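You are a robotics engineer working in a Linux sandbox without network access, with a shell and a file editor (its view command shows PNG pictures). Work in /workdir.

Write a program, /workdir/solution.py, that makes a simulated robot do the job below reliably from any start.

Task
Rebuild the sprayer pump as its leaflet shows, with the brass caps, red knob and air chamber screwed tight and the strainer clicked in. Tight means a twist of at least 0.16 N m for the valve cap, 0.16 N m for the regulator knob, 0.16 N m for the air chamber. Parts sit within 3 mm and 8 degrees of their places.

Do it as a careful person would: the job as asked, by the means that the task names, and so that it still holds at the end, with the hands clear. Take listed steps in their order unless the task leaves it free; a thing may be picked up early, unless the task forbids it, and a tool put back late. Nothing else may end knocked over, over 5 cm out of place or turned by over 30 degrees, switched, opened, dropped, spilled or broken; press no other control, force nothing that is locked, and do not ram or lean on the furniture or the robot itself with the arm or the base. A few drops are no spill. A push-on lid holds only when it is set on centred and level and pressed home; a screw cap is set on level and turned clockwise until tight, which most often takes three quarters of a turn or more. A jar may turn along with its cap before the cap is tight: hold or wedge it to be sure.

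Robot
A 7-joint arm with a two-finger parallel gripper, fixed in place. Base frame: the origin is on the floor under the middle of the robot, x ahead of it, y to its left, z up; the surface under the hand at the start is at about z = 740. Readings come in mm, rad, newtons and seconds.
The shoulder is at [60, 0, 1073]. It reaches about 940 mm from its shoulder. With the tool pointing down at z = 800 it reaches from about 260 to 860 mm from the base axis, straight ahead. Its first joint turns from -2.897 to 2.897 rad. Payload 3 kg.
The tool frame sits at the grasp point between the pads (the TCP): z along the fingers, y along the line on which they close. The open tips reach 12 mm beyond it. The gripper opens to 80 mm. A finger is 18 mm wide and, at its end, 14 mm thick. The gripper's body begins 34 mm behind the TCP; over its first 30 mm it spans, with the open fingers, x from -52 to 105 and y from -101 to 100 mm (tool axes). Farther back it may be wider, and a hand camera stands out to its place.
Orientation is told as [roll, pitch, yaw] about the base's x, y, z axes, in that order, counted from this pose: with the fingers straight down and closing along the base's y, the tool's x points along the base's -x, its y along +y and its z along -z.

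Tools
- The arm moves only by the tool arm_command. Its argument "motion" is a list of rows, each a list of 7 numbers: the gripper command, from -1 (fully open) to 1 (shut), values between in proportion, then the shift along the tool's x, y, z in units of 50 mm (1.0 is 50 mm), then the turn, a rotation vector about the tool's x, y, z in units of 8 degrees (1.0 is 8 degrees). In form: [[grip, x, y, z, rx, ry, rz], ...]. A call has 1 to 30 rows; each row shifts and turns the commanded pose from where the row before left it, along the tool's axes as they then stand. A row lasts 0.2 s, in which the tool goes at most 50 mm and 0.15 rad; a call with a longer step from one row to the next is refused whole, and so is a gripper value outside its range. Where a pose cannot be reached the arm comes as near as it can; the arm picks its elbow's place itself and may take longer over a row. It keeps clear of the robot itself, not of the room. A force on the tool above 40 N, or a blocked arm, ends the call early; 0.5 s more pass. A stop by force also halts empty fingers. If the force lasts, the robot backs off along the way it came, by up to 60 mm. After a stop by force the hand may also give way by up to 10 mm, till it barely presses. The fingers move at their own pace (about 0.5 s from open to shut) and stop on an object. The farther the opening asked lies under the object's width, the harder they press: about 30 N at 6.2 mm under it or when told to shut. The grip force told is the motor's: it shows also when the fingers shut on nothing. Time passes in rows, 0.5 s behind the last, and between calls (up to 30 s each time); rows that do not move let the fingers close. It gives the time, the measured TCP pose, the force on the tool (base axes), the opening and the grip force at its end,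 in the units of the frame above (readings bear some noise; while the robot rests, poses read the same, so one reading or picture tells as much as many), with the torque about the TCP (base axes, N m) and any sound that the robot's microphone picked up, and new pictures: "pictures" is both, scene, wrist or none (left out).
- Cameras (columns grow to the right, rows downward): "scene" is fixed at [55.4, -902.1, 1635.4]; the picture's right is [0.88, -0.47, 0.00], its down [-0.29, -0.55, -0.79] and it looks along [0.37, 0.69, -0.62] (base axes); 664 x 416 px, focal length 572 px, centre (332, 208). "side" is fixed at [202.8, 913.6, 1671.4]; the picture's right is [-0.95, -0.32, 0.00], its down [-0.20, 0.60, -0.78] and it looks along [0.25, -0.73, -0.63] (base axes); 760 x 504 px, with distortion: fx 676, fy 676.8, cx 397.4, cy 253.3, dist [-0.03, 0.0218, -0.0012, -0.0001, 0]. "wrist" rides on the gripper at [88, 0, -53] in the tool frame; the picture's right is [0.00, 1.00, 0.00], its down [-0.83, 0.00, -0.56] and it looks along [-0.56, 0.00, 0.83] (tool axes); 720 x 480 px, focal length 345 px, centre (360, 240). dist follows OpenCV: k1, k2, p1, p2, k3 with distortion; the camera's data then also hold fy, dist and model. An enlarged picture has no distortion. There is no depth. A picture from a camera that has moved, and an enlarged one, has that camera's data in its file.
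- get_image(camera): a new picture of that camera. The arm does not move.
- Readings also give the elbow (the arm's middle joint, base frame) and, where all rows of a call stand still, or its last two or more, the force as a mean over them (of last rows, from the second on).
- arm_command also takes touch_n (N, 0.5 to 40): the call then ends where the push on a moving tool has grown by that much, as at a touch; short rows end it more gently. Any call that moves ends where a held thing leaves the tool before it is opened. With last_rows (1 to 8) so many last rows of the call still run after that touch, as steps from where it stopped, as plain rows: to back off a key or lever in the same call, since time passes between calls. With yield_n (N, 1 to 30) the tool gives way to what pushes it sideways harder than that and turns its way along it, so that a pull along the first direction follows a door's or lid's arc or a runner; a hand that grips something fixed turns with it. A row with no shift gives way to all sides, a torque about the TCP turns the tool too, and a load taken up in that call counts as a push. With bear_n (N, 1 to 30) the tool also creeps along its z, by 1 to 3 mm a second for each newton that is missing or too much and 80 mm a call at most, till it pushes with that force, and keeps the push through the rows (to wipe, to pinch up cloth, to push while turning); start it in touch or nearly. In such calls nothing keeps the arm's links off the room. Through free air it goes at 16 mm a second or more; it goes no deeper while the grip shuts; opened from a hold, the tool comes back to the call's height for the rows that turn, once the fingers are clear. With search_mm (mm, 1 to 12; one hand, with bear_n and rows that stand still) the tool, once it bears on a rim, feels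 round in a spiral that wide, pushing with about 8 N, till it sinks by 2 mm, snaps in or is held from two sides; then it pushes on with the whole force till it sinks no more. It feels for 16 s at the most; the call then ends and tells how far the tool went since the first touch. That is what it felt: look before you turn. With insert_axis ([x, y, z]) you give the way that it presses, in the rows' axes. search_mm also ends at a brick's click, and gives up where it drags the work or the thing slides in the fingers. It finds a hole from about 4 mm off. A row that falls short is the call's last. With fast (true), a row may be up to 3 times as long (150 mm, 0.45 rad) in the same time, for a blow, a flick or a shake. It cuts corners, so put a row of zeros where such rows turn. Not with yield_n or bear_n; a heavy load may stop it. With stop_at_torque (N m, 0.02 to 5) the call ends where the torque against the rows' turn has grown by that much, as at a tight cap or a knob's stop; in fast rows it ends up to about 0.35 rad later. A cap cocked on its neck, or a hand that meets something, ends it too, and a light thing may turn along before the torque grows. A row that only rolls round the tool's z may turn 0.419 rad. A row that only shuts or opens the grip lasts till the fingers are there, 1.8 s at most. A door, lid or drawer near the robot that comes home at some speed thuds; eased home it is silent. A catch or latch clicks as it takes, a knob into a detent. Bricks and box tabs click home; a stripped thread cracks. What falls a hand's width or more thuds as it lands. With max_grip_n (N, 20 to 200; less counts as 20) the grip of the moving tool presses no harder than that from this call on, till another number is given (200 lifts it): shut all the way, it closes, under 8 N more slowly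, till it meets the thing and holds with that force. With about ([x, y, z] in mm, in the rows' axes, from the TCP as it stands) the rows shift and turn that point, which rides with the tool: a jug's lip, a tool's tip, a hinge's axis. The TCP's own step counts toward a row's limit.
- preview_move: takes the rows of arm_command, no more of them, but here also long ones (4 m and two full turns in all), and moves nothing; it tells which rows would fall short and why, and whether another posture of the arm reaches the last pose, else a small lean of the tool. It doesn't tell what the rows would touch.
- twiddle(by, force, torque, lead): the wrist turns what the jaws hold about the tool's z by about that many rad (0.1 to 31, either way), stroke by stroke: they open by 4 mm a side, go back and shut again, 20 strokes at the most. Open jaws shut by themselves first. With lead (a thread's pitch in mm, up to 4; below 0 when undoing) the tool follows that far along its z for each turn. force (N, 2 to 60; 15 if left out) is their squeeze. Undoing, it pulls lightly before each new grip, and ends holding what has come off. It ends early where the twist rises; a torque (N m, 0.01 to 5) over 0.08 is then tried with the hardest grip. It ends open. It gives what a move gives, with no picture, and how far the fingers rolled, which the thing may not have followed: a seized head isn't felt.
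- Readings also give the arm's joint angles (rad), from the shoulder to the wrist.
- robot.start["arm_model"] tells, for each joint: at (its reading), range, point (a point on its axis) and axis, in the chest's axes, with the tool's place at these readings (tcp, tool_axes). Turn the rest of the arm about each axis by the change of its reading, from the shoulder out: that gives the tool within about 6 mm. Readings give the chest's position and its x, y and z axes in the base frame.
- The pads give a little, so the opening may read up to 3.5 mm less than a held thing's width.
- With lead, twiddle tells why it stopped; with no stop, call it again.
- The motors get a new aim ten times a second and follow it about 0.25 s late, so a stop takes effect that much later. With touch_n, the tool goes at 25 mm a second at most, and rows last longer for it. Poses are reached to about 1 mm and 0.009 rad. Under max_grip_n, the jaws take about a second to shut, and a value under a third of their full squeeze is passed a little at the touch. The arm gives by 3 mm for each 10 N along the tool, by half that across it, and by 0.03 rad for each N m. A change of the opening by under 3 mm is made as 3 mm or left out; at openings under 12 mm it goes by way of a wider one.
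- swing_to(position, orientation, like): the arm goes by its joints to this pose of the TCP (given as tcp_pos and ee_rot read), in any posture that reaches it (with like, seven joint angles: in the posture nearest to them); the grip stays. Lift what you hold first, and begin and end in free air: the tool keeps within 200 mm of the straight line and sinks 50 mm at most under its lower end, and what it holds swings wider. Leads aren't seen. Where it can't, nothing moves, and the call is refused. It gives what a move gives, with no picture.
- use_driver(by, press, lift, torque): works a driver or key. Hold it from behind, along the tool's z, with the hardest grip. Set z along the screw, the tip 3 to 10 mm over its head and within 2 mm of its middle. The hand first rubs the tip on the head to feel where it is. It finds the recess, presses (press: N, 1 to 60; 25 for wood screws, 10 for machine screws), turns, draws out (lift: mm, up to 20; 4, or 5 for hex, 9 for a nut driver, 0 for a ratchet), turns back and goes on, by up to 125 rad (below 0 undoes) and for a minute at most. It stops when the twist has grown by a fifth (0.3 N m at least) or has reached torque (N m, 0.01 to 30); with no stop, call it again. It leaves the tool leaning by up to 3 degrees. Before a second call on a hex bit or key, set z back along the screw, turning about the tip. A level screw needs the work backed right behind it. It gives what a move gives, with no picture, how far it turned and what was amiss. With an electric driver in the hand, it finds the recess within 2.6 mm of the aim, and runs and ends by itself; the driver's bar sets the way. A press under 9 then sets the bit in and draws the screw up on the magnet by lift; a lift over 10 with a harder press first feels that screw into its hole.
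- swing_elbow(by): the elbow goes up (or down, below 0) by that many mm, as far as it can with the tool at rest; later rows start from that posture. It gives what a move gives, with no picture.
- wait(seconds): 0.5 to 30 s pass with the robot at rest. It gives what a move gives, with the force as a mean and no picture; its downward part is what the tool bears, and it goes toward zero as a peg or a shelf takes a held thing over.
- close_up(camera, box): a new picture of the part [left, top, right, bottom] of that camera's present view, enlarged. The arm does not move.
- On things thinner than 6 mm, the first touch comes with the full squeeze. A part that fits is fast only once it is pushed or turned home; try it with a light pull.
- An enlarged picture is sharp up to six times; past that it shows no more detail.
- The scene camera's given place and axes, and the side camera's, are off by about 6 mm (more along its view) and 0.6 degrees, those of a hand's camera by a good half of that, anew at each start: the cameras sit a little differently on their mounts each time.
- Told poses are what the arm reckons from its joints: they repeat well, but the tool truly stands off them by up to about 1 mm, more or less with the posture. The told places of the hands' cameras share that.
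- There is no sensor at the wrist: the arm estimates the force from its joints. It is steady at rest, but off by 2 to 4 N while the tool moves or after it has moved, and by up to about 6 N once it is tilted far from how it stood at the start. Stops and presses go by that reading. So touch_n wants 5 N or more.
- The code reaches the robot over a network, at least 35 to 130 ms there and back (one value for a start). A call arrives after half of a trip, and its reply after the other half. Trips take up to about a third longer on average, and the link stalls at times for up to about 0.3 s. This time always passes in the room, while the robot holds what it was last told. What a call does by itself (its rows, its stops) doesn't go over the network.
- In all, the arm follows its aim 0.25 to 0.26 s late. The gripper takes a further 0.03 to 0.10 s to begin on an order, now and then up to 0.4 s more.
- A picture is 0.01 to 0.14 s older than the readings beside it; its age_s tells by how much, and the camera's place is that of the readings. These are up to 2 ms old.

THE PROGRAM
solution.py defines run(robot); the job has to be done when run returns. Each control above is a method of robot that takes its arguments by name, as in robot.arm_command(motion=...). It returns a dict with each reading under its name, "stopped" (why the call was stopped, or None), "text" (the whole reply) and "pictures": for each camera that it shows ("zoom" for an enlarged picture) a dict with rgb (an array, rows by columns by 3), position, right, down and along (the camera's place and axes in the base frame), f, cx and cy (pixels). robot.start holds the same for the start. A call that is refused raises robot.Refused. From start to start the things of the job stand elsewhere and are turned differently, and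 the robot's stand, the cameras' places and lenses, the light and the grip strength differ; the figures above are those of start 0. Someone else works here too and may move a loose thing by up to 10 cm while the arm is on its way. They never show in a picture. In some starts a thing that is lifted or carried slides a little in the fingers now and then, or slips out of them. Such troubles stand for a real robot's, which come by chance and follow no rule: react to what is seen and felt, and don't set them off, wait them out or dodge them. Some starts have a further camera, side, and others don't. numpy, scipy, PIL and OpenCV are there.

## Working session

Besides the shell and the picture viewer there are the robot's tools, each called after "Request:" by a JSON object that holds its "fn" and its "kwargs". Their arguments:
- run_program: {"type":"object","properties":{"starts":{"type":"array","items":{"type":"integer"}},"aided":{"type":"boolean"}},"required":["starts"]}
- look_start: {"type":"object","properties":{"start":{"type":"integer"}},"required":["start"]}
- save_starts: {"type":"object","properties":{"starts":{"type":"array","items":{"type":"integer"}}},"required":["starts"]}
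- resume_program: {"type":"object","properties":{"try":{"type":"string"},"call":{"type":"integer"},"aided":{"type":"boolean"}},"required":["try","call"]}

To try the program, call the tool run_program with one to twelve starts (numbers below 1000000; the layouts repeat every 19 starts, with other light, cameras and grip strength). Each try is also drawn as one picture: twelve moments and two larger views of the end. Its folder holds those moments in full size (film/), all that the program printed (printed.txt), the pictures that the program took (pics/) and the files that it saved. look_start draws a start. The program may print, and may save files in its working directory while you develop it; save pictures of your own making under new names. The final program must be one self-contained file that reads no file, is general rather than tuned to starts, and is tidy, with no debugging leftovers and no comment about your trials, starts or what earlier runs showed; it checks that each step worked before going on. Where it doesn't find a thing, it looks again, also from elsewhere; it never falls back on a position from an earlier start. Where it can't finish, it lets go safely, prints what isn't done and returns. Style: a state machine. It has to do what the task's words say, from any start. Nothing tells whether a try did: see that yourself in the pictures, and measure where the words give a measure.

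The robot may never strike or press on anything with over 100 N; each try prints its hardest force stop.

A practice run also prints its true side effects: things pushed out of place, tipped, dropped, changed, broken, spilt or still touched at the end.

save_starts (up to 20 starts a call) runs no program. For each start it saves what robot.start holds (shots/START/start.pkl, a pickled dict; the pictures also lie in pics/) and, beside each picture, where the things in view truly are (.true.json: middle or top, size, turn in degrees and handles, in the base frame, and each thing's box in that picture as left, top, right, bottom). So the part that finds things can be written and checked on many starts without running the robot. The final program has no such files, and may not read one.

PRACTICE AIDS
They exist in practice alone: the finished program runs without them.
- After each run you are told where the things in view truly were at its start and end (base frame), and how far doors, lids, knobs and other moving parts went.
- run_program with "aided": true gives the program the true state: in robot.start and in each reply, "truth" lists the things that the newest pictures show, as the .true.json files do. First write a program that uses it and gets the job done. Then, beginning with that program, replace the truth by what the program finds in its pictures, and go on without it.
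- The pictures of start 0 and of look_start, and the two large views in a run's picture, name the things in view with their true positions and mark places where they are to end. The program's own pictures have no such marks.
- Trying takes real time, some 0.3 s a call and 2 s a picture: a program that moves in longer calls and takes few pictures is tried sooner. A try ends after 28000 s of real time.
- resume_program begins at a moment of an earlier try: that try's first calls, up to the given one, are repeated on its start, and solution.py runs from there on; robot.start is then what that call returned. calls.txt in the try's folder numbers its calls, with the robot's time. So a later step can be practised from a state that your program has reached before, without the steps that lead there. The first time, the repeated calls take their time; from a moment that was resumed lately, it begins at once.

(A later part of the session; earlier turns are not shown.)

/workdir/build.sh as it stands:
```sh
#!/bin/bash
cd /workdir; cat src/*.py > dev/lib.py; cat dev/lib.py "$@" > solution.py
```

```bash
cd /workdir && ./build.sh dev/log.py && python -c "import solution" && cat src/45_station.py
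```

```text
# --------------------------------------------------------------------------------- the station

@dataclass
class Block:
    """An upright prism with rounded corners that stands on the table; in the pump's frame."""
    middle: tuple
    half: tuple             # half length and width, without the rounding
    rounding: float
    top: float
    colours: tuple = ()     # the colours of parts that cannot be told from it
    turn: float = 0.0

    def points(self, margin=0.0):
        ring = circle(24) @ turn_z(np.pi / 24)
        ring = np.sign(ring) * (*self.half, 0.0) + ring * (self.rounding + margin)
        ring = ring @ turn_z(self.turn).T + (*self.middle, 0.0)
        return np.vstack([ring, ring + UP * self.top])

    def holds(self, spot, margin=0.0):
        return np.all(abs((spot[:2] - self.middle) @ turn_z(self.turn)[:2, :2]) < np.add(self.half, margin))


GREYS = ("steel", "white", "dark", "black", "mesh", "gleam", "hollow")
METALS = GREYS + ("brass", "yellow")
COLOURS = METALS + ("blue", "green", "red")
RED_PLATE = Block((0.0, 0.0), PLATE[:2], 0.0, PLATE[2], ("red",))
RING_BAR = Block((16.0, -175.0), (22.0, 8.5), 0.0, 15.0)
RACK = Block((-15.0, 237.0), (13.0, 88.0), 0.0, 12.0)
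FIXTURES = [RED_PLATE, RING_BAR, RACK,
            Block((16.0, -175.0), (22.0, 22.0), 0.0, 4.0),              # the foot of the ring's stand
            Block((0.0, 0.0), (45.0, 85.0), 4.0, 28.0, METALS),         # the pump's body
            Block((-34.0, -103.0), (1.0, 15.0), 8.0, 26.0, METALS)]     # its outlet
FIXTURES += [Block((x, y), (0.0, 0.0), 6.0, 10.0, GREYS) for x in (-52.0, 52.0) for y in (-101.0, 101.0)]
FIXTURES += [Block((x, y), (0.0, 0.0), radius, top, METALS) for x, y, rim in PORTS.values()
             for radius, top in ((20.0, 36.0), (NECK_RADIUS + 0.5, rim))]
TABLE_AREA = ((-385.0, -560.0), (370.0, 438.0))
OTHER_JOBS = [Block((10.0, -660.0), (105.0, 205.0), 0.0, 35.0, COLOURS), Block((270.0, -700.0), (120.0, 215.0), 0.0, 270.0, COLOURS),
              Block((0.0, 700.0), (400.0, 220.0), 0.0, 50.0), Block((0.0, 850.0), (400.0, 220.0), 0.0, 150.0),
              Block((270.0, 780.0), (120.0, 215.0), 0.0, 270.0), Block((875.0, 0.0), (500.0, 2000.0), 0.0, 2000.0)]


@dataclass
class Leaflet:
    """The leaning leaflet and its prop; in the pump's frame."""
    foot: tuple = (152.0, 0.0, 0.0)     # the middle of its lower edge
    turn: float = 0.0
    SLOPE, LENGTH, HALF_WIDTH, DEPTH = 1.035, 305.0, 215.0, 200.0
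    RISE = np.array([np.cos(SLOPE), 0.0, np.sin(SLOPE)])

    def place(self, points):
        return np.asarray(points) @ turn_z(self.turn).T + self.foot

    def points(self):
        return self.place([corner + (0.0, side * self.HALF_WIDTH, 0.0) for side in (1, -1)
                           for corner in (np.zeros(3), self.RISE * self.LENGTH, level(0.0) * self.DEPTH)])

    def blocks(self):
        steps = np.r_[np.arange(0.0, 40.0, 1.0), np.arange(40.0, self.DEPTH + 1.0, 4.0)]
        return [Block(self.place(((near + far) / 2, 0.0, 0.0))[:2], ((far - near) / 2, self.HALF_WIDTH), 0.0,
                      min(far * np.tan(self.SLOPE), self.LENGTH * self.RISE[2]), turn=self.turn)
                for near, far in zip(steps, steps[1:])]

    @classmethod
    def find(cls, sights, pump):
        """The place at which its edges best part paper from wood."""
        edge = [((0.0, y, 0.0), cls.RISE, -level(0.0)) for y in np.arange(-190.0, 191.0, 20.0)]
        edge += [(cls.RISE * up + (0.0, side * cls.HALF_WIDTH, 0.0), (0.0, -side, 0.0), (0.0, side, 0.0))
                 for up in np.arange(10.0, 150.0, 12.0) for side in (1.0, -1.0)]
        points, inward, outside = np.moveaxis(np.array(edge), 1, 0)
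        papers = [cv2.GaussianBlur(sight.like["steel"], (0, 0), 1.5) for sight in sights]

        def contrast(leaflet):
            total = 0.0
            for sight, paper in zip(sights, papers):
                on, off = (sight.view.project(pump.place(leaflet.place(points + gap * way))) for way in (inward, outside))
                total += np.sum((sample(paper, on) - sample(paper, off))[sight.decides(on, "steel")])
            return total

        best = cls()
        for step, counts, gap in ((6.0, (10, 0, 6), 5.0), (5.0, (0, 40, 0), 4.0), (2.0, (3, 2, 3), 4.0), (0.7, (3, 1, 3), 1.5)):
            steps = np.stack(np.meshgrid(*(np.arange(-n, n + 1) * step for n in counts)), axis=-1).reshape(-1, 3)
            best = max((cls(np.add(best.foot, (x, y, 0.0)), best.turn + turn / 250.0) for x, y, turn in steps), key=contrast)
        return best


def finger_shells(opening):
    """The corners of the fingers' convex pieces, in the tool's frame."""
    pad = corners((-9.0, 0.0, -6.0), (9.0, 14.0, TIP))
    link = np.vstack([corners((-9.0, 1.0, -5.0), (9.0, 15.0, -6.0)), corners((-11.0, 0.0, -24.0), (11.0, 28.0, -42.0))])
    return [(shell + (0.0, opening / 2, 0.0)) * (1.0, side, 1.0) for shell in (pad, link) for side in (1.0, -1.0)]


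# ------------------------------------------------------------------------------- finding parts

def ramp(values, low, high):
    return np.clip(2.0 * (values - low) / (high - low) - 1.0, -1.0, 1.0)


def local_mean(image, weights, size):
    """The weighted mean of an image over about size pixels round each pixel."""
    shape = image.shape[::-1]
    small = [cv2.resize(layer.astype(np.float32), (shape[0] // 8, shape[1] // 8), interpolation=cv2.INTER_AREA)
             for layer in (image * weights, weights)]
    total, share = (cv2.GaussianBlur(layer, (0, 0), size / 8.0) + 0.01 * layer.mean() for layer in small)
    return cv2.resize(total / share, shape)


def likeness(view):
    """For each colour how much each pixel looks like it, from -1 to 1, judged against the wood near it."""
    red, blue, light = view.tints()
    warmth, yellowness = red - blue, -blue - 1.15 * red
    size = 25.0 * view.scale(view.on_plane(np.array([view.width, view.height]) / 2, TABLE_Z))
    wood = (abs(yellowness) < 0.08) & (abs(warmth - 0.47) < 0.13)
    if wood.mean() > 0.03:
        wood_warmth, light = local_mean(warmth, wood, size), light - local_mean(light, wood, size)
    else:
        wood_warmth, light = 0.5, light - np.median(light)
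    every = np.minimum.reduce
    like = {"steel": every([ramp(warmth, wood_warmth - 0.02, wood_warmth - 0.17), ramp(warmth, -0.2, -0.05),
                            ramp(yellowness, 0.3, 0.15)]),
            "blue": every([ramp(blue, -0.1, 0.16), ramp(red, 0.3, 0.0)]),
            "green": every([ramp(red, -0.02, -0.35), ramp(blue, 0.05, -0.15)]),
            "red": every([ramp(red, 0.36, 0.7), ramp(blue, -0.9, -0.5)]),
            "brass": every([ramp(yellowness, 0.12, 0.36), ramp(yellowness, 1.3, 1.0), ramp(red, -0.2, -0.08)]),
            "yellow": every([ramp(yellowness, 0.4, 0.9), ramp(red, -0.2, -0.08)])}
    like["white"] = every([like["steel"], ramp(light, 0.1, 0.5)])
    like["dark"] = every([like["steel"], ramp(light, 0.5, 0.1)])
    like["black"] = every([like["steel"], ramp(light, 0.0, -0.3)])
    like["hollow"] = np.minimum(ramp(light, 0.8, 0.4), 0.8)
    like["mesh"] = np.maximum(like["steel"], like["green"])
    like["gleam"] = np.maximum.reduce([like["brass"], every([ramp(light, 0.4, 0.7), ramp(red, 0.3, 0.15)]),
                                       ramp(view.rgb[..., 1], 215.0, 245.0)])
    return like


class Sight:
    """A view, what its pixels look like, and where other things leave that undecided (likeness 0)."""

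    def __init__(self, view, opening):
        self.view, self.like = view, likeness(view)
        self.hidden = np.zeros((view.height, view.width), bool)
        self.vague = {colour: self.hidden.copy() for colour in COLOURS}
        axes = view.told @ CAMERA_AXES.T
        tcp = view.picture["position"] - axes @ CAMERA_AT
        for shell in finger_shells(opening):
            self.hidden |= self.covered(tcp + shell @ axes.T, 0.7 if shell[:, 2].max() > 0 else 3.0)

    def covered(self, points, margin=0.0):
        """The pixels that a convex thing covers, with a margin in mm."""
        depths = (points - self.view.eye) @ self.view.axes[:, 2] - 5.0
        front, back = points[depths > 0], points[depths <= 0]
        if not len(front):
            return np.zeros_like(self.hidden)
        shares = depths[depths > 0][:, None] / (depths[depths > 0][:, None] - depths[depths <= 0])
        cuts = front[:, None] + shares[..., None] * (back - front[:, None])
        mask = paint(np.zeros(self.hidden.shape, np.uint8), self.view.project(np.vstack([front, *cuts])))
        size = 2 * int(round(min(margin * self.view.scale(points.mean(axis=0)), 20.0))) + 1
        return cv2.dilate(mask, np.ones((size, size), np.uint8)) > 0

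    def ignore(self, points, colours=COLOURS, margin=1.5):
        mask = self.covered(points, margin)
        for colour in colours:
            self.vague[colour] |= mask

    def evidence(self, colour):
        return np.where(self.hidden | (self.vague[colour] & (self.like[colour] > -0.5)), 0.0, self.like[colour])

    def decides(self, pixels, colour):
        columns, rows = np.round(np.clip(pixels, 0, (self.view.width - 1, self.view.height - 1))).astype(int).T
        return self.view.shows(pixels) & ~self.hidden[rows, columns] & ~self.vague[colour][rows, columns]

    def face_of(self, part):
        """Pixels spread over a part's picture, for each of its pieces with its colour."""
        return [(colour, self.view.project(part.coloured([(h, r * share) for h, r in profile[1:-1] for share in (0.75, 0.9)], 12)))
                for colour, profile in part.kind.pieces]

    def shown_share(self, part):
        return float(np.mean(np.concatenate([self.decides(pixels, colour) for colour, pixels in self.face_of(part)])))

    def colour_share(self, part):
        """The share of a part's picture that has the part's colour."""
        return float(np.mean(np.concatenate([sample(self.like["gleam" if colour == "brass" else colour], pixels) > -0.3
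                                             for colour, pixels in self.face_of(part)])))


def resting_axes(kind, upset):
    """The ways in which a kind can rest, each with a weight for how likely that is; upset if one has had a fall."""
    if kind in (BALL, RING):
        return [(UP, 1.0)]
    turns = np.arange(12 if kind in (SEAT, SPRING, CAGE, CAP, KNOB) else 24) * np.pi / 12
    weight = 1.0 if kind in (STRAINER, CHAMBER) else 0.7
    lying = [(level(turn) * np.cos(kind.lean) + UP * np.sin(kind.lean), weight) for turn in turns]
    return [(UP, 1.0)] + lying + [(-UP, 0.8)] * (upset and kind is CAGE)


def explain_blob(sight, evidence, box, bench):
    """The parts that best account for the colours in a box of a view, best first."""
    view, (left, top, width, height) = sight.view, box
    middle = np.array([left + width / 2, top + height / 2])
    shrink = min(1.0, 1.2 / view.scale(view.on_plane(middle, TABLE_Z)))
    density = (shrink * view.scale(view.on_plane(middle, TABLE_Z))) ** 2
    size = (np.array([width, height]) * shrink + 70 * np.sqrt(density)).astype(int)
    offset = size / 2 - middle * shrink
    warp = np.column_stack([np.eye(2) * shrink, offset])
    inside = np.zeros(size[::-1], bool)
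    low, high = (np.array([left, top]) * shrink + offset).astype(int), (size / 2 + np.array([width, height]) * shrink / 2).astype(int)
    inside[low[1] - 2:high[1] + 3, low[0] - 2:high[0] + 3] = True
    maps = {colour: cv2.warpAffine(image, warp, tuple(map(int, size))) for colour, image in evidence.items()}
    maps = {colour: np.where(inside, image, np.minimum(image, 0.0)) for colour, image in maps.items()}

    guesses = []
    for kind in bench.unfitted():
        main = max(kind.pieces, key=lambda piece: max(r for _, r in piece[1]))[0]
        shown = maps[main] if main != "brass" else maps["gleam"]
        if np.sum(shown > 0) / density < 0.5 * (kind.core * kind.radius) ** 2:
            continue
        for axis, weight in resting_axes(kind, kind in bench.upset):
            part = Part.resting(kind, view.on_plane(middle, TABLE_Z + kind.radius), axis, TABLE_Z)
            layers = [(colour, view.project(points) * shrink) for colour, points in part.layers(view.eye)]
            every = np.vstack([pixels for _, pixels in layers])
            corner = every.min(axis=0)
            labels = np.zeros((every.max(axis=0) - corner + 2).astype(int)[::-1], np.uint8)
            if np.any(np.array(labels.shape[::-1]) >= size):
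                continue
            for colour, pixels in layers:
                paint(labels, pixels - corner, 99 if colour == "any" else COLOURS.index(colour) + 1)
            masks = {COLOURS[label - 1]: (labels == label).astype(np.float32) for label in np.unique(labels) if 0 < label < 99}
            weight *= 1.2 if "dark" in masks else 1.0
            guesses.append((part, weight, masks, labels > 0, view.project(part.centre) * shrink - corner))

    found = []
    while guesses and len(found) < 6:
        leaders, alive = {}, []
        for guess in guesses:
            part, weight, masks, cover, anchor = guess
            scores = sum(cv2.matchTemplate(maps[colour], mask, cv2.TM_CCORR) for colour, mask in masks.items())
            _, score, _, place = cv2.minMaxLoc(scores)
            match = score / sum(mask.sum() for mask in masks.values())
            if match > 0.3:
                alive.append(guess)
                entry = (weight * match ** 1.5 * cover.sum(), match, place, guess)
                group = part.kind, round(part.axis[2])
                leaders[group] = max(leaders.get(group, entry), entry, key=lambda e: e[0])
        guesses, finalists = alive, []
        for score, match, place, (part, _, _, cover, anchor) in sorted(leaders.values(), key=lambda e: -e[0])[:3]:
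            pixel, rise = (place + anchor - offset) / shrink, part.centre[2] - TABLE_Z
            part = replace(part, centre=view.on_plane(pixel, bench.floor_at(view, pixel, rise) + rise))
            part, agree = fit_resting(part, [sight])
            finalists.append((score * (0.3 + agree), replace(part, match=float(np.sqrt(match * agree))), place, cover))
        if not finalists:
            break
        _, part, (x, y), cover = max(finalists, key=lambda entry: entry[0])
        found.append(part)
        taken = np.zeros(inside.shape, np.uint8)
        taken[y:y + cover.shape[0], x:x + cover.shape[1]] = cover
        rim = cv2.dilate(taken, np.ones((3, 3), np.uint8)) > 0
        maps = {colour: np.where(rim, np.where(taken, -0.4, 0.0), image).astype(np.float32) for colour, image in maps.items()}
    return found


def find_parts(sight, bench):
    """All loose parts that a sight shows."""
    evidence = {colour: sight.evidence(colour).astype(np.float32) for colour in COLOURS}
    coloured = (np.max([evidence[colour] for colour in COLOURS if colour != "hollow"], axis=0) > 0.2).astype(np.uint8)
    count, _, stats, middles = cv2.connectedComponentsWithStats(cv2.morphologyEx(coloured, cv2.MORPH_CLOSE, np.ones((3, 3))))
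    found, view = [], sight.view
    for box, middle in zip(stats[1:count], middles[1:count]):
        scale = view.scale(view.on_plane(middle, TABLE_Z))
        if scale > 0.5 and box[4] / scale ** 2 > 60.0 and max(box[2:4]) / scale < 250.0:
            found += explain_blob(sight, evidence, box[:4], bench)
    return found


def fit_outline(part, sights, shifts, turns=(), reaches=(3.0, 1.5, 1.0), spread=4.0):
    """Moves a part along shifts and about turns till its outline lies on the edges in the sights.

    Gives the moved part and the share of the outline to be seen that agrees with it.
    """
    total = np.zeros(len(shifts) + len(turns))
    agree = 0.0
    for reach in reaches:
        slopes, misses, looked = [], [], 0
        for sight in sights:
            view = sight.view
            scale = view.scale(part.centre)
            for points, normals, colour in part.outline(view):
                pixels = view.project(points)
                image = sight.like["gleam" if colour == "brass" else colour]
                seen, strength = probe(-image, pixels, normals, max(reach * scale, 1.5), max(0.25 * scale, 0.7))
                clear = sight.decides(pixels + normals * 0.5 * scale, colour)
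                good = clear & (strength > 0.08)
                looked += clear.sum()
                moves = [*shifts, *(np.cross(turn, points - part.centre) / 20.0 for turn in turns)]
                slopes.append(np.column_stack([np.sum((view.project(points + 0.1 * move) - pixels) * normals, axis=1)
                                               for move in moves])[good] / (0.1 * scale))
                misses.append(np.sum((seen - pixels) * normals, axis=1)[good] / scale)
        slopes, misses = np.vstack(slopes), np.concatenate(misses)
        slopes = np.column_stack([slopes, np.ones(len(slopes))])    # blur makes an outline swell or shrink
        prior = np.diag([1.0 / spread ** 2] * len(total) + [max(0.5, 0.5 * scale ** 2)])
        step = np.zeros(len(total) + 1)
        for _ in range(8):
            weights = 1.0 / (1.0 + ((misses - slopes @ step) / (0.3 * reach)) ** 2)
            step = np.linalg.solve((slopes.T * weights) @ slopes + prior,
                                   (slopes.T * weights) @ misses - prior @ np.r_[total, 0.0])
        total += step[:-1]
        agree = np.sum(abs(misses - slopes @ step) < max(0.5, 1.5 / scale)) / max(looked, 20)
        turn = Rotation.from_rotvec(step[len(shifts):-1] @ np.reshape(turns, (-1, 3)) / 20.0)
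        part = replace(part, centre=part.centre + step[:len(shifts)] @ shifts, axis=turn.apply(part.axis))
    return part, float(agree)


def fit_resting(part, sights):
    return fit_outline(part, sights, np.eye(3)[:2], [UP] if part.lying else [])
```

Request:
{"fn": "run_program", "kwargs": {"starts": [56,57], "aided": true}}

```text
start 56: the program ran to its end; ended at 1592 s after 853 calls; force stops 1, the hardest at 40 N; side effects: none; picture: runs/031_start56/film.png
truly, at the start (base frame, mm): valve seat middle [538.0, -155.0, 744.0], turned -10.0 degrees; valve ball middle [603.0, 174.0, 748.0], turned -47.0 degrees; valve seat middle [774.0, 57.0, 744.0], turned 98.0 degrees; valve ball middle [773.0, 271.0, 748.0], turned 166.0 degrees; valve seat middle [750.0, 252.0, 744.0], turned 72.0 degrees; valve ball middle [578.0, 3.0, 748.0], turned -123.0 degrees; valve seat middle [438.0, 209.0, 744.0], turned -95.0 degrees; valve ball middle [735.0, 209.0, 748.0], turned 33.0 degrees; valve cage middle [814.0, 242.0, 751.0], turned 22.0 degrees; valve cage middle [567.0, 109.0, 751.0], turned -47.0 degrees; valve cage middle [859.0, 246.0, 751.0], turned -4.0 degrees; regulator plunger middle [600.0, 287.0, 754.0], turned -162.0 degrees; regulator spring middle [591.0, 226.0, 751.0], turned -8.0 degrees; sealing ring middle [680.0, -285.0, 757.0], turned -90.0 degrees; valve cap middle [509.0, -63.0, 751.0], turned -169.0 degrees; valve cap middle [585.0, -485.0, 751.0], turned -165.0 degrees
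truly, at the end (base frame, mm): valve seat middle [698.0, -38.0, 766.0], turned -4.0 degrees; valve ball middle [630.0, -174.0, 776.0], turned -86.0 degrees; valve seat middle [630.0, -46.0, 766.0], turned 99.0 degrees; valve ball middle [698.0, -38.0, 776.0], turned 158.0 degrees; valve seat middle [630.0, -110.0, 766.0], turned 54.0 degrees; valve ball middle [630.0, -110.0, 776.0], turned -115.0 degrees; valve seat middle [630.0, -174.0, 766.0], turned -91.0 degrees; valve ball middle [630.0, -46.0, 776.0], turned 24.0 degrees; valve cage middle [630.0, -110.0, 782.0], turned -16.0 degrees; valve cage middle [630.0, -46.0, 782.0], turned -53.0 degrees; valve cage middle [630.0, -174.0, 782.0], turned -17.0 degrees; regulator plunger middle [699.0, -38.0, 798.0], turned -165.0 degrees; regulator spring middle [699.0, -39.0, 805.0], turned -16.0 degrees; sealing ring middle [698.0, -110.0, 777.0], turned -87.0 degrees; valve cap middle [630.0, -46.0, 786.0], turned -163.0 degrees; valve cap middle [630.0, -174.0, 786.0], turned -160.0 degrees
the valve cap is not where it was

start 57: the program ran to its end; ended at 1630 s after 906 calls; force stops 1, the hardest at 40 N; side effects: none; picture: runs/031_start57/film.png
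truly, at the start (base frame, mm): valve seat middle [767.0, -124.0, 744.0], turned 46.0 degrees; valve ball middle [550.0, 207.0, 748.0], turned 165.0 degrees; valve seat middle [826.0, 133.0, 744.0], turned 154.0 degrees; valve ball middle [587.0, 209.0, 748.0], turned -107.0 degrees; valve seat middle [747.0, -66.0, 744.0], turned 153.0 degrees; valve ball middle [572.0, 274.0, 748.0], turned -109.0 degrees; valve seat middle [775.0, 20.0, 744.0], turned -170.0 degrees; valve ball middle [541.0, 237.0, 748.0], turned -92.0 degrees; valve cage middle [421.0, 132.0, 751.0], turned 94.0 degrees; valve cage middle [700.0, 39.0, 751.0], turned 45.0 degrees; valve cage middle [410.0, -7.0, 751.0], turned -4.0 degrees; regulator plunger middle [779.0, 259.0, 754.0], turned -142.0 degrees; regulator spring middle [777.0, 125.0, 751.0], turned 44.0 degrees; sealing ring middle [680.0, -285.0, 757.0], turned -90.0 degrees; valve cap middle [491.0, -37.0, 751.0], turned -106.0 degrees; valve cap middle [774.0, -217.0, 751.0], turned -17.0 degrees
truly, at the end (base frame, mm): valve seat middle [630.0, -46.0, 766.0], turned 39.0 degrees; valve ball middle [630.0, -173.0, 776.0], turned 118.0 degrees; valve seat middle [698.0, -38.0, 766.0], turned 147.0 degrees; valve ball middle [630.0, -46.0, 776.0], turned -120.0 degrees; valve seat middle [630.0, -173.0, 766.0], turned 156.0 degrees; valve ball middle [630.0, -110.0, 776.0], turned -108.0 degrees; valve seat middle [630.0, -110.0, 766.0], turned -175.0 degrees; valve ball middle [698.0, -38.0, 776.0], turned -100.0 degrees; valve cage middle [630.0, -110.0, 782.0], turned 93.0 degrees; valve cage middle [630.0, -46.0, 782.0], turned 37.0 degrees; valve cage middle [630.0, -173.0, 782.0], turned 11.0 degrees; regulator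 plunger middle [697.0, -38.0, 798.0], turned -147.0 degrees; regulator spring middle [697.0, -37.0, 805.0], turned 49.0 degrees; sealing ring middle [698.0, -110.0, 777.0], turned -87.0 degrees; valve cap middle [630.0, -110.0, 786.0], turned -81.0 degrees; valve cap middle [630.0, -46.0, 786.0], turned -15.0 degrees
the valve seat is not home
the valve seat is not home
```

```bash
cd /workdir; for s in 56 57; do echo == $s; grep -E '^!!|END|passed its limit|felt high|left|tight|touch |pressed' runs/031_start$s/log.txt | cut -c1-150; done; grep -E 'twiddle' runs/031_start56/log.txt | head -12 | cut -c1-260
```

```text
== 56
401s #289 cage touch -0.2 z805.3 o0.0 F[1.0,0.0,4.0]
479s #340 cage felt high 0.4 off [0.3 0.4] z799.4 o20.9 F[-1.0,0.0,4.0]
487s #346 cage touch -0.2 z805.3 o0.0 F[1.0,-1.0,2.0]
556s #396 cage felt high 0.4 off [-0.6 -0.2] z799.4 o21.3 F[-1.0,-2.0,5.0]
563s #402 cage touch -0.3 z805.2 o0.0 F[-0.0,-1.0,5.0]
702s #453 cap tight True z794.0 o35.7 F[3.0,-1.0,-1.0] twist 0.23
712s #460 cap touch 0.6 z809.6 o0.0 F[1.0,-1.0,3.0]
848s #506 cap tight True z793.3 o35.7 F[2.0,-1.0,-0.0] twist 0.25
858s #513 cap touch 0.5 z809.5 o0.0 F[-1.0,0.0,6.0]
!! 519 the valve cap is not where it was
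1012s #564 cap tight True z793.5 o36.1 F[-1.0,0.0,-0.0] twist 0.22
1022s #571 cap touch 0.6 z809.6 o0.0 F[-1.0,0.0,4.0]
  #597 arm_command stopped in row 9: the force on the tool passed its limit at 40 N (the readings are from after the stop); the c {}
1058s #598 plunger touch 0.5 z825.3 o0.0 F[-1.0,-2.0,0.0]
1096s #628 spring touch -0.4 z827.9 o0.0 F[0.0,1.0,4.0]
1269s #680 knob tight True z811.2 o37.6 F[1.0,-2.0,-1.0] twist 0.24
1279s #687 knob touch 0.3 z834.3 o0.0 F[-1.0,-1.0,2.0]
1340s #732 strainer pressed snap z812.0 o12.5 F[-6.0,2.0,17.0]
1348s #738 strainer touch -0.0 z830.4 o0.0 F[2.0,-1.0,2.0]
1577s #842 chamber tight True z829.1 o43.3 F[1.0,-2.0,-1.0] twist 0.24
1587s #849 chamber touch 0.9 z866.0 o0.0 F[-1.0,0.0,4.0]
END 0
== 57
!! 62 the valve seat is not home
!! 107 the valve seat is not home
  #350 arm_command stopped in row 3: the force on the tool passed its limit at 40 N (the readings are from after the stop); the c {}
474s #352 cage felt high 0.2 off [0.5 0.1] z799.3 o21.1 F[-2.0,2.0,8.0]
481s #358 cage touch -0.5 z805.1 o0.0 F[-1.0,-0.0,5.0]
522s #392 cage touch -0.5 z805.1 o0.0 F[1.0,2.0,6.0]
561s #422 cage touch -0.3 z805.3 o0.0 F[0.0,0.0,6.0]
716s #474 cap tight True z793.4 o35.8 F[1.0,2.0,2.0] twist 0.25
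725s #481 cap touch 0.6 z809.7 o0.0 F[-0.0,0.0,6.0]
861s #527 cap tight True z795.1 o36.0 F[1.0,1.0,4.0] twist 0.22
870s #534 cap touch 0.3 z809.4 o0.0 F[1.0,-0.0,7.0]
1006s #580 cap tight True z793.5 o35.8 F[1.0,0.0,4.0] twist 0.22
1015s #587 cap touch 0.4 z809.5 o0.0 F[0.0,2.0,6.0]
1070s #623 plunger touch 0.1 z825.0 o0.0 F[1.0,2.0,6.0]
1120s #654 spring touch -0.6 z827.8 o0.0 F[1.0,-0.0,7.0]
1305s #711 knob tight True z814.9 o37.0 F[-1.0,2.0,3.0] twist 0.23
1315s #718 knob touch 0.0 z834.1 o0.0 F[-2.0,1.0,7.0]
1374s #765 strainer pressed snap z811.3 o13.0 F[-8.0,2.0,22.0]
1382s #771 strainer touch 0.0 z830.5 o0.0 F[0.0,-0.0,7.0]
1617s #895 chamber tight True z829.9 o43.9 F[1.0,1.0,2.0] twist 0.25
1626s #902 chamber touch 0.7 z865.9 o0.0 F[-2.0,0.0,7.0]
END 0
  #433 twiddle None {'fingers rolled': 1.065}
  #435 twiddle None {'fingers rolled': 2.164}
  #437 twiddle None {'fingers rolled': 2.199}
  #439 twiddle None {'fingers rolled': 2.182}
  #441 twiddle None {'fingers rolled': 2.199}
  #443 twiddle None {'fingers rolled': 2.199}
  #445 twiddle None {'fingers rolled': 2.182}
  #447 twiddle None {'fingers rolled': 2.199}
  #449 twiddle None {'fingers rolled': 2.182}
  #451 twiddle the twist at the wrist rose to the torque asked for {'fingers rolled': 0.035}
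  #486 twiddle None {'fingers rolled': 0.768}
  #488 twiddle None {'fingers rolled': 2.164}
```

```bash
cd /workdir && awk '$1>=430 && $1<=456' runs/031_start56/trace.txt | cut -c1-200 | sed -e "s/\['by','force','torque','lead'\]//" ; awk '$1>=594 && $1<=599' runs/031_start56/trace.txt | cut -c1-200; awk '$1>=346 && $1<=353' runs/031_start57/trace.txt | cut -c1-200; grep -E 'seat' runs/031_start57/log.txt | head -30 | cut -c1-150
```

```text
430 595.4 arm_command ['touch_n'] [630.6,-45.9,797.9] [0.002,-0.003,0.001] o35.7 g20.3 F[-1.3,0.6,4.5] T[-0.2,0.14,0.2] j[-0.1,0.53,0.02,2.12,-0.02,0.49,-0.07]
431 596.3 arm_command [] [630.6,-45.9,797.9] [0.002,-0.003,0.001] o35.7 g20.2 F[-1.5,0.6,4.8] T[-0.21,0.13,0.19] j[-0.1,0.53,0.02,2.12,-0.02,0.49,-0.07]
432 597.2 arm_command [] [630.6,-45.9,797.9] [0.002,-0.003,0.0] o35.7 g21.2 F[0.6,0.5,0.5] T[-0.2,0.1,0.19] j[-0.1,0.53,0.02,2.12,-0.02,0.49,-0.07]
433 603.8 twiddle  [630.2,-46.4,797.6] [0.002,-0.003,-1.073] o54.7 g0.0 F[1.4,1.1,-1.1] T[-0.33,0.2,0.21] j[0.12,0.54,-0.19,2.12,0.2,0.49,0.85]
434 606.1 arm_command [] [630.4,-46.6,797.8] [0.0,0.002,1.281] o54.7 g0.0 F[0.7,-0.1,-1.4] T[-0.1,0.04,-0.03] j[-0.36,0.55,0.26,2.12,-0.28,0.51,-1.17]
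435 613.9 twiddle  [629.5,-45.6,797.2] [0.002,0.002,-0.894] o56.6 g0.1 F[0.3,-1.5,-2.4] T[0.0,-0.02,0.08] j[0.09,0.53,-0.16,2.12,0.17,0.5,0.69]
436 616.2 arm_command [] [630.3,-45.5,797.7] [-0.002,-0.001,1.305] o56.6 g0.0 F[0.7,-0.9,-2.2] T[-0.03,0.19,-0.07] j[-0.36,0.55,0.26,2.12,-0.28,0.51,-1.19]
437 624.0 twiddle  [630.4,-46.2,797.0] [0.0,-0.002,-0.888] o55.5 g0.0 F[0.7,0.6,-0.3] T[-0.22,0.24,-0.04] j[0.09,0.54,-0.16,2.12,0.17,0.49,0.69]
438 626.4 arm_command [] [630.5,-46.1,797.3] [-0.005,0.004,1.3] o55.5 g0.0 F[-1.1,-0.5,-0.3] T[-0.13,-0.1,0.1] j[-0.35,0.55,0.26,2.12,-0.28,0.5,-1.18]
439 634.1 twiddle  [630.2,-45.9,796.6] [-0.002,0.004,-0.887] o54.7 g0.0 F[1.6,-0.7,-0.5] T[-0.06,0.2,0.08] j[0.09,0.54,-0.16,2.12,0.18,0.5,0.69]
440 636.5 arm_command [] [629.9,-46.4,795.9] [-0.002,0.002,1.302] o54.7 g0.1 F[0.7,-0.3,0.0] T[-0.01,0.17,0.1] j[-0.35,0.55,0.26,2.12,-0.28,0.5,-1.19]
441 644.2 twiddle  [629.9,-45.8,795.1] [-0.002,0.0,-0.89] o55.1 g0.0 F[0.1,-0.8,0.3] T[-0.06,0.13,0.12] j[0.1,0.54,-0.17,2.12,0.18,0.5,0.69]
442 646.6 arm_command [] [630.2,-46.0,795.6] [0.002,0.0,1.302] o55.1 g0.1 F[0.3,0.4,-1.2] T[-0.22,0.14,0.01] j[-0.35,0.55,0.26,2.12,-0.27,0.51,-1.19]
443 654.4 twiddle  [630.1,-46.1,795.2] [0.002,0.002,-0.89] o55.5 g0.1 F[1.1,0.8,-1.9] T[-0.22,0.19,0.03] j[0.1,0.54,-0.17,2.12,0.18,0.49,0.68]
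444 656.7 arm_command [] [630.2,-45.8,795.6] [0.005,0.005,1.292] o55.5 g0.1 F[1.6,-2.1,-1.9] T[0.03,0.16,-0.02] j[-0.34,0.55,0.25,2.11,-0.27,0.52,-1.18]
445 664.5 twiddle  [630.2,-46.2,795.1] [0.0,0.0,-0.895] o55.9 g0.1 F[1.0,0.8,-0.8] T[-0.21,0.12,0.04] j[0.1,0.54,-0.17,2.12,0.18,0.5,0.69]
446 666.9 arm_command [] [629.9,-46.9,795.4] [0.002,-0.002,1.297] o55.9 g0.1 F[0.2,-0.9,-0.5] T[-0.1,0.12,-0.01] j[-0.35,0.55,0.25,2.12,-0.27,0.5,-1.19]
447 675.0 twiddle  [629.5,-45.3,795.1] [0.002,-0.002,-0.899] o55.5 g0.1 F[0.0,-1.2,0.0] T[-0.07,0.04,-0.05] j[0.1,0.54,-0.17,2.12,0.19,0.49,0.69]
448 677.4 arm_command [] [630.2,-44.9,794.2] [0.002,0.005,1.295] o55.5 g0.0 F[1.1,-1.4,-0.1] T[0.05,0.17,-0.01] j[-0.34,0.56,0.25,2.11,-0.28,0.51,-1.18]
449 685.1 twiddle  [630.8,-46.5,793.7] [-0.002,0.002,-0.883] o55.5 g0.0 F[-1.1,2.0,-0.1] T[-0.39,0.01,-0.02] j[0.1,0.55,-0.17,2.11,0.18,0.5,0.68]
450 687.5 arm_command [] [631.0,-47.1,794.4] [-0.003,0.0,1.293] o55.5 g0.0 F[1.2,-1.2,-2.2] T[-0.12,0.2,-0.03] j[-0.35,0.56,0.25,2.11,-0.28,0.5,-1.19]
451 700.0 twiddle  [629.7,-46.9,794.0] [-0.002,0.0,1.04] o55.1 g0.0 F[2.6,-0.8,-1.0] T[-0.05,0.35,0.06] j[-0.3,0.55,0.2,2.12,-0.22,0.49,-0.97]
452 701.4 arm_command [] [629.6,-46.8,794.0] [-0.002,0.0,1.04] o35.7 g26.5 F[2.6,-0.7,-1.0] T[-0.07,0.34,0.05] j[-0.3,0.55,0.2,2.12,-0.22,0.49,-0.97]
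453 702.5 arm_command [] [629.6,-46.8,794.0] [-0.002,0.0,1.039] o35.7 g26.1 F[2.6,-1.0,-0.9] T[-0.06,0.34,0.28] j[-0.3,0.55,0.2,2.12,-0.22,0.49,-0.97]
454 703.8 arm_command [] [629.6,-46.9,794.0] [-0.002,0.0,1.03] o44.8 g0.1 F[2.3,-0.6,-0.9] T[-0.07,0.27,0.1] j[-0.3,0.55,0.2,2.12,-0.22,0.49,-0.96]
455 704.6 arm_command [] [629.6,-46.9,794.0] [-0.002,0.0,1.03] o44.8 g0.1 F[2.4,-0.7,-0.8] T[-0.06,0.27,0.11] j[-0.3,0.55,0.2,2.12,-0.22,0.49,-0.96]
456 705.9 arm_command [] [629.6,-46.3,824.2] [0.0,0.0,1.03] o44.8 g0.1 F[2.6,-2.3,-1.8] T[0.16,0.34,0.0] j[-0.31,0.48,0.22,2.13,-0.2,0.55,-0.98]
594 1051.9 arm_command [] [697.6,-38.3,811.0] [-0.005,-0.002,0.546] o18.2 g0.1 F[0.4,-0.9,-0.5] T[-0.14,0.01,0.08] j[-0.2,0.65,0.14,1.86,-0.15,0.64,-0.51]
595 1053.1 arm_command [] [697.2,-38.1,833.6] [-0.005,-0.002,0.546] o18.2 g0.1 F[0.4,-2.2,-3.8] T[0.01,0.06,-0.04] j[-0.2,0.6,0.15,1.87,-0.14,0.68,-0.52]
596 1054.7 arm_command [] [697.3,-38.1,833.6] [-0.005,-0.002,0.546] o0.0 g19.8 F[0.5,-2.3,-4.0] T[0.03,0.06,-0.04] j[-0.2,0.6,0.15,1.87,-0.14,0.68,-0.52]
597 1057.0 arm_command ['touch_n'] [699.1,-38.4,825.4] [-0.005,-0.002,0.548] o0.0 g0.1 F[-0.8,-1.6,-2.0] T[0.02,-0.06,-0.07] j[-0.2,0.62,0.15,1.86,-0.14,0.66,-0.52]
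598 1057.9 arm_command [] [699.0,-38.4,825.3] [-0.005,-0.004,0.548] o0.0 g0.1 F[-1.0,-1.6,0.5] T[0.0,-0.06,-0.04] j[-0.2,0.62,0.15,1.86,-0.14,0.66,-0.51]
599 1058.9 arm_command [] [698.2,-38.2,838.8] [-0.005,-0.002,0.548] o0.0 g0.0 F[-2.0,-1.7,-3.9] T[-0.07,-0.16,-0.1] j[-0.2,0.59,0.15,1.87,-0.14,0.69,-0.52]
346 466.7 arm_command [] [631.7,-45.6,815.4] [-0.001,-0.004,0.702] o21.1 g25.8 F[-0.6,1.3,1.2] T[-0.05,-0.06,0.1] j[-0.09,0.49,0.01,2.13,-0.0,0.52,-0.78]
347 467.6 arm_command [] [631.7,-45.6,815.3] [-0.001,-0.004,0.702] o21.1 g26.0 F[-0.6,1.4,1.2] T[-0.06,-0.07,0.1] j[-0.09,0.49,0.01,2.13,-0.0,0.52,-0.78]
348 469.4 arm_command ['touch_n'] [631.5,-45.4,811.7] [0.0,-0.004,0.702] o21.1 g25.5 F[0.0,0.8,1.9] T[-0.13,0.01,0.08] j[-0.09,0.5,0.01,2.13,-0.01,0.52,-0.78]
349 470.3 arm_command [] [631.4,-45.4,810.4] [-0.001,-0.004,0.702] o21.1 g25.6 F[0.0,0.6,1.6] T[-0.07,0.11,0.15] j[-0.09,0.5,0.01,2.13,-0.01,0.51,-0.78]
350 471.8 arm_command ['bear_n','search_mm'] [631.5,-45.1,799.4] [-0.001,-0.004,0.702] o21.1 g25.6 F[-0.6,1.8,3.5] T[-0.2,-0.01,0.0] j[-0.09,0.52,0.01,2.12,-0.01,0.49,-0.78]
351 472.8 arm_command ['touch_n'] [631.6,-45.1,799.3] [0.0,-0.002,0.702] o21.1 g25.8 F[-2.1,1.7,8.4] T[-0.17,0.11,0.01] j[-0.09,0.53,0.01,2.12,-0.01,0.49,-0.78]
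352 473.7 arm_command [] [631.6,-45.1,799.3] [0.0,-0.002,0.702] o21.1 g26.1 F[-2.2,1.8,8.5] T[-0.18,0.12,0.01] j[-0.09,0.53,0.01,2.12,-0.01,0.49,-0.78]
353 474.4 arm_command [] [631.6,-45.1,799.3] [-0.001,-0.004,0.702] o21.1 g25.7 F[-0.6,1.7,5.1] T[-0.19,0.05,0.0] j[-0.09,0.52,0.01,2.12,-0.01,0.49,-0.78]
69s #35 seat pre FIT at[767.0,-125.0,745.0] m0.94 y0.1 p0.0 fit[0.8,0.8] 1.00 sh1.00 co1.00 truth[-0.0,0.7,-0.6]
79s #45 seat over o20.6 fit[-0.4,-0.3] 1.00 sh0.90 co1.00 truth([0.0,0.1,-0.3],0)
79s #46 seat shift [-0.9  0.4] 1.00 z816.3 o20.6 F[1.0,0.0,2.0]
88s #54 seat in high 0.3 z799.4 o20.6 F[-2.0,1.0,8.0]
94s #60 seat check [0.52 0.   0.  ] 0.51 truth([-0.5,-0.4,19.2],15)
98s #62 seat check [0.65 0.   0.  ] 0.60 truth([-0.5,-0.4,19.2],15)
!! 62 the valve seat is not home
106s #66 seat poked z799.6 o0.0 F[-1.0,2.0,3.0]
112s #71 seat check [1. 1. 1.] 0.62 truth([-0.5,-0.4,-0.8],0)
132s #79 seat pre FIT at[776.0,20.0,745.0] m0.95 y0.1 p0.0 fit[0.3,0.8] 1.00 sh1.00 co1.00 truth[-0.7,-0.0,-0.6]
144s #90 seat over o20.8 fit[-0.4,-0.3] 0.98 sh0.92 co1.00 truth([0.1,0.1,0.2],0)
144s #91 seat shift [-0.8  0.4] 1.00 z816.5 o20.8 F[1.0,-0.0,1.0]
153s #99 seat in high 0.2 z799.3 o20.6 F[-6.0,2.0,10.0]
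159s #105 seat check [0.52 0.   0.  ] 0.50 truth([-0.6,-0.4,19.2],16)
163s #107 seat check [0.65 0.   0.  ] 0.61 truth([-0.6,-0.4,19.2],16)
!! 107 the valve seat is not home
171s #111 seat poked z799.5 o0.0 F[1.0,1.0,6.0]
177s #116 seat check [1. 1. 1.] 0.62 truth([-0.6,-0.4,-0.8],0)
197s #124 seat pre FIT at[747.0,-66.0,745.0] m0.95 y0.1 p0.0 fit[0.7,0.8] 1.00 sh0.88 co1.00 truth[-0.0,0.5,-0.6]
206s #132 seat over o20.9 fit[-0.4,-0.3] 1.00 sh0.96 co0.98 truth([0.6,-0.1,0.1],0)
206s #133 seat shift [-0.8  0.3] 1.00 z817.9 o20.9 F[1.0,1.0,0.0]
215s #141 seat in high 0.3 z799.4 o20.9 F[-2.0,1.0,7.0]
222s #147 seat check [1. 1. 1.] 0.61 truth([-0.6,-0.4,-0.8],0)
245s #155 seat pre SHIFT at[827.0,132.0,745.0] m0.94 y-0.6 p-0.1 fit[0.7,0.8] 1.00 sh1.00 co1.00 truth[-0.5,0.5,-0.6]
258s #167 seat down o21.0 fit[-0.1,-0.1] 1.00 sh0.96 co1.00 truth([1.1,-0.7,0.0],0)
273s #178 seat pre FIT at[579.0,62.0,745.0] m0.95 y-0.3 p0.0 fit[0.3,-0.1] 1.00 sh1.00 co1.00 truth[-0.3,-0.5,-0.6]
281s #185 seat over o20.6 fit[0.1,0.2] 0.80 sh0.92 co1.00 truth([1.0,0.1,0.3],0)
281s #186 seat shift [0.4 0.9] 1.00 z824.6 o20.6 F[-0.0,1.0,2.0]
290s #194 seat in high 0.3 z807.4 o20.5 F[-0.0,1.0,8.0]
296s #200 seat check [1.   0.93 1.  ] 0.56 truth([-0.5,0.6,-0.8],0)
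```

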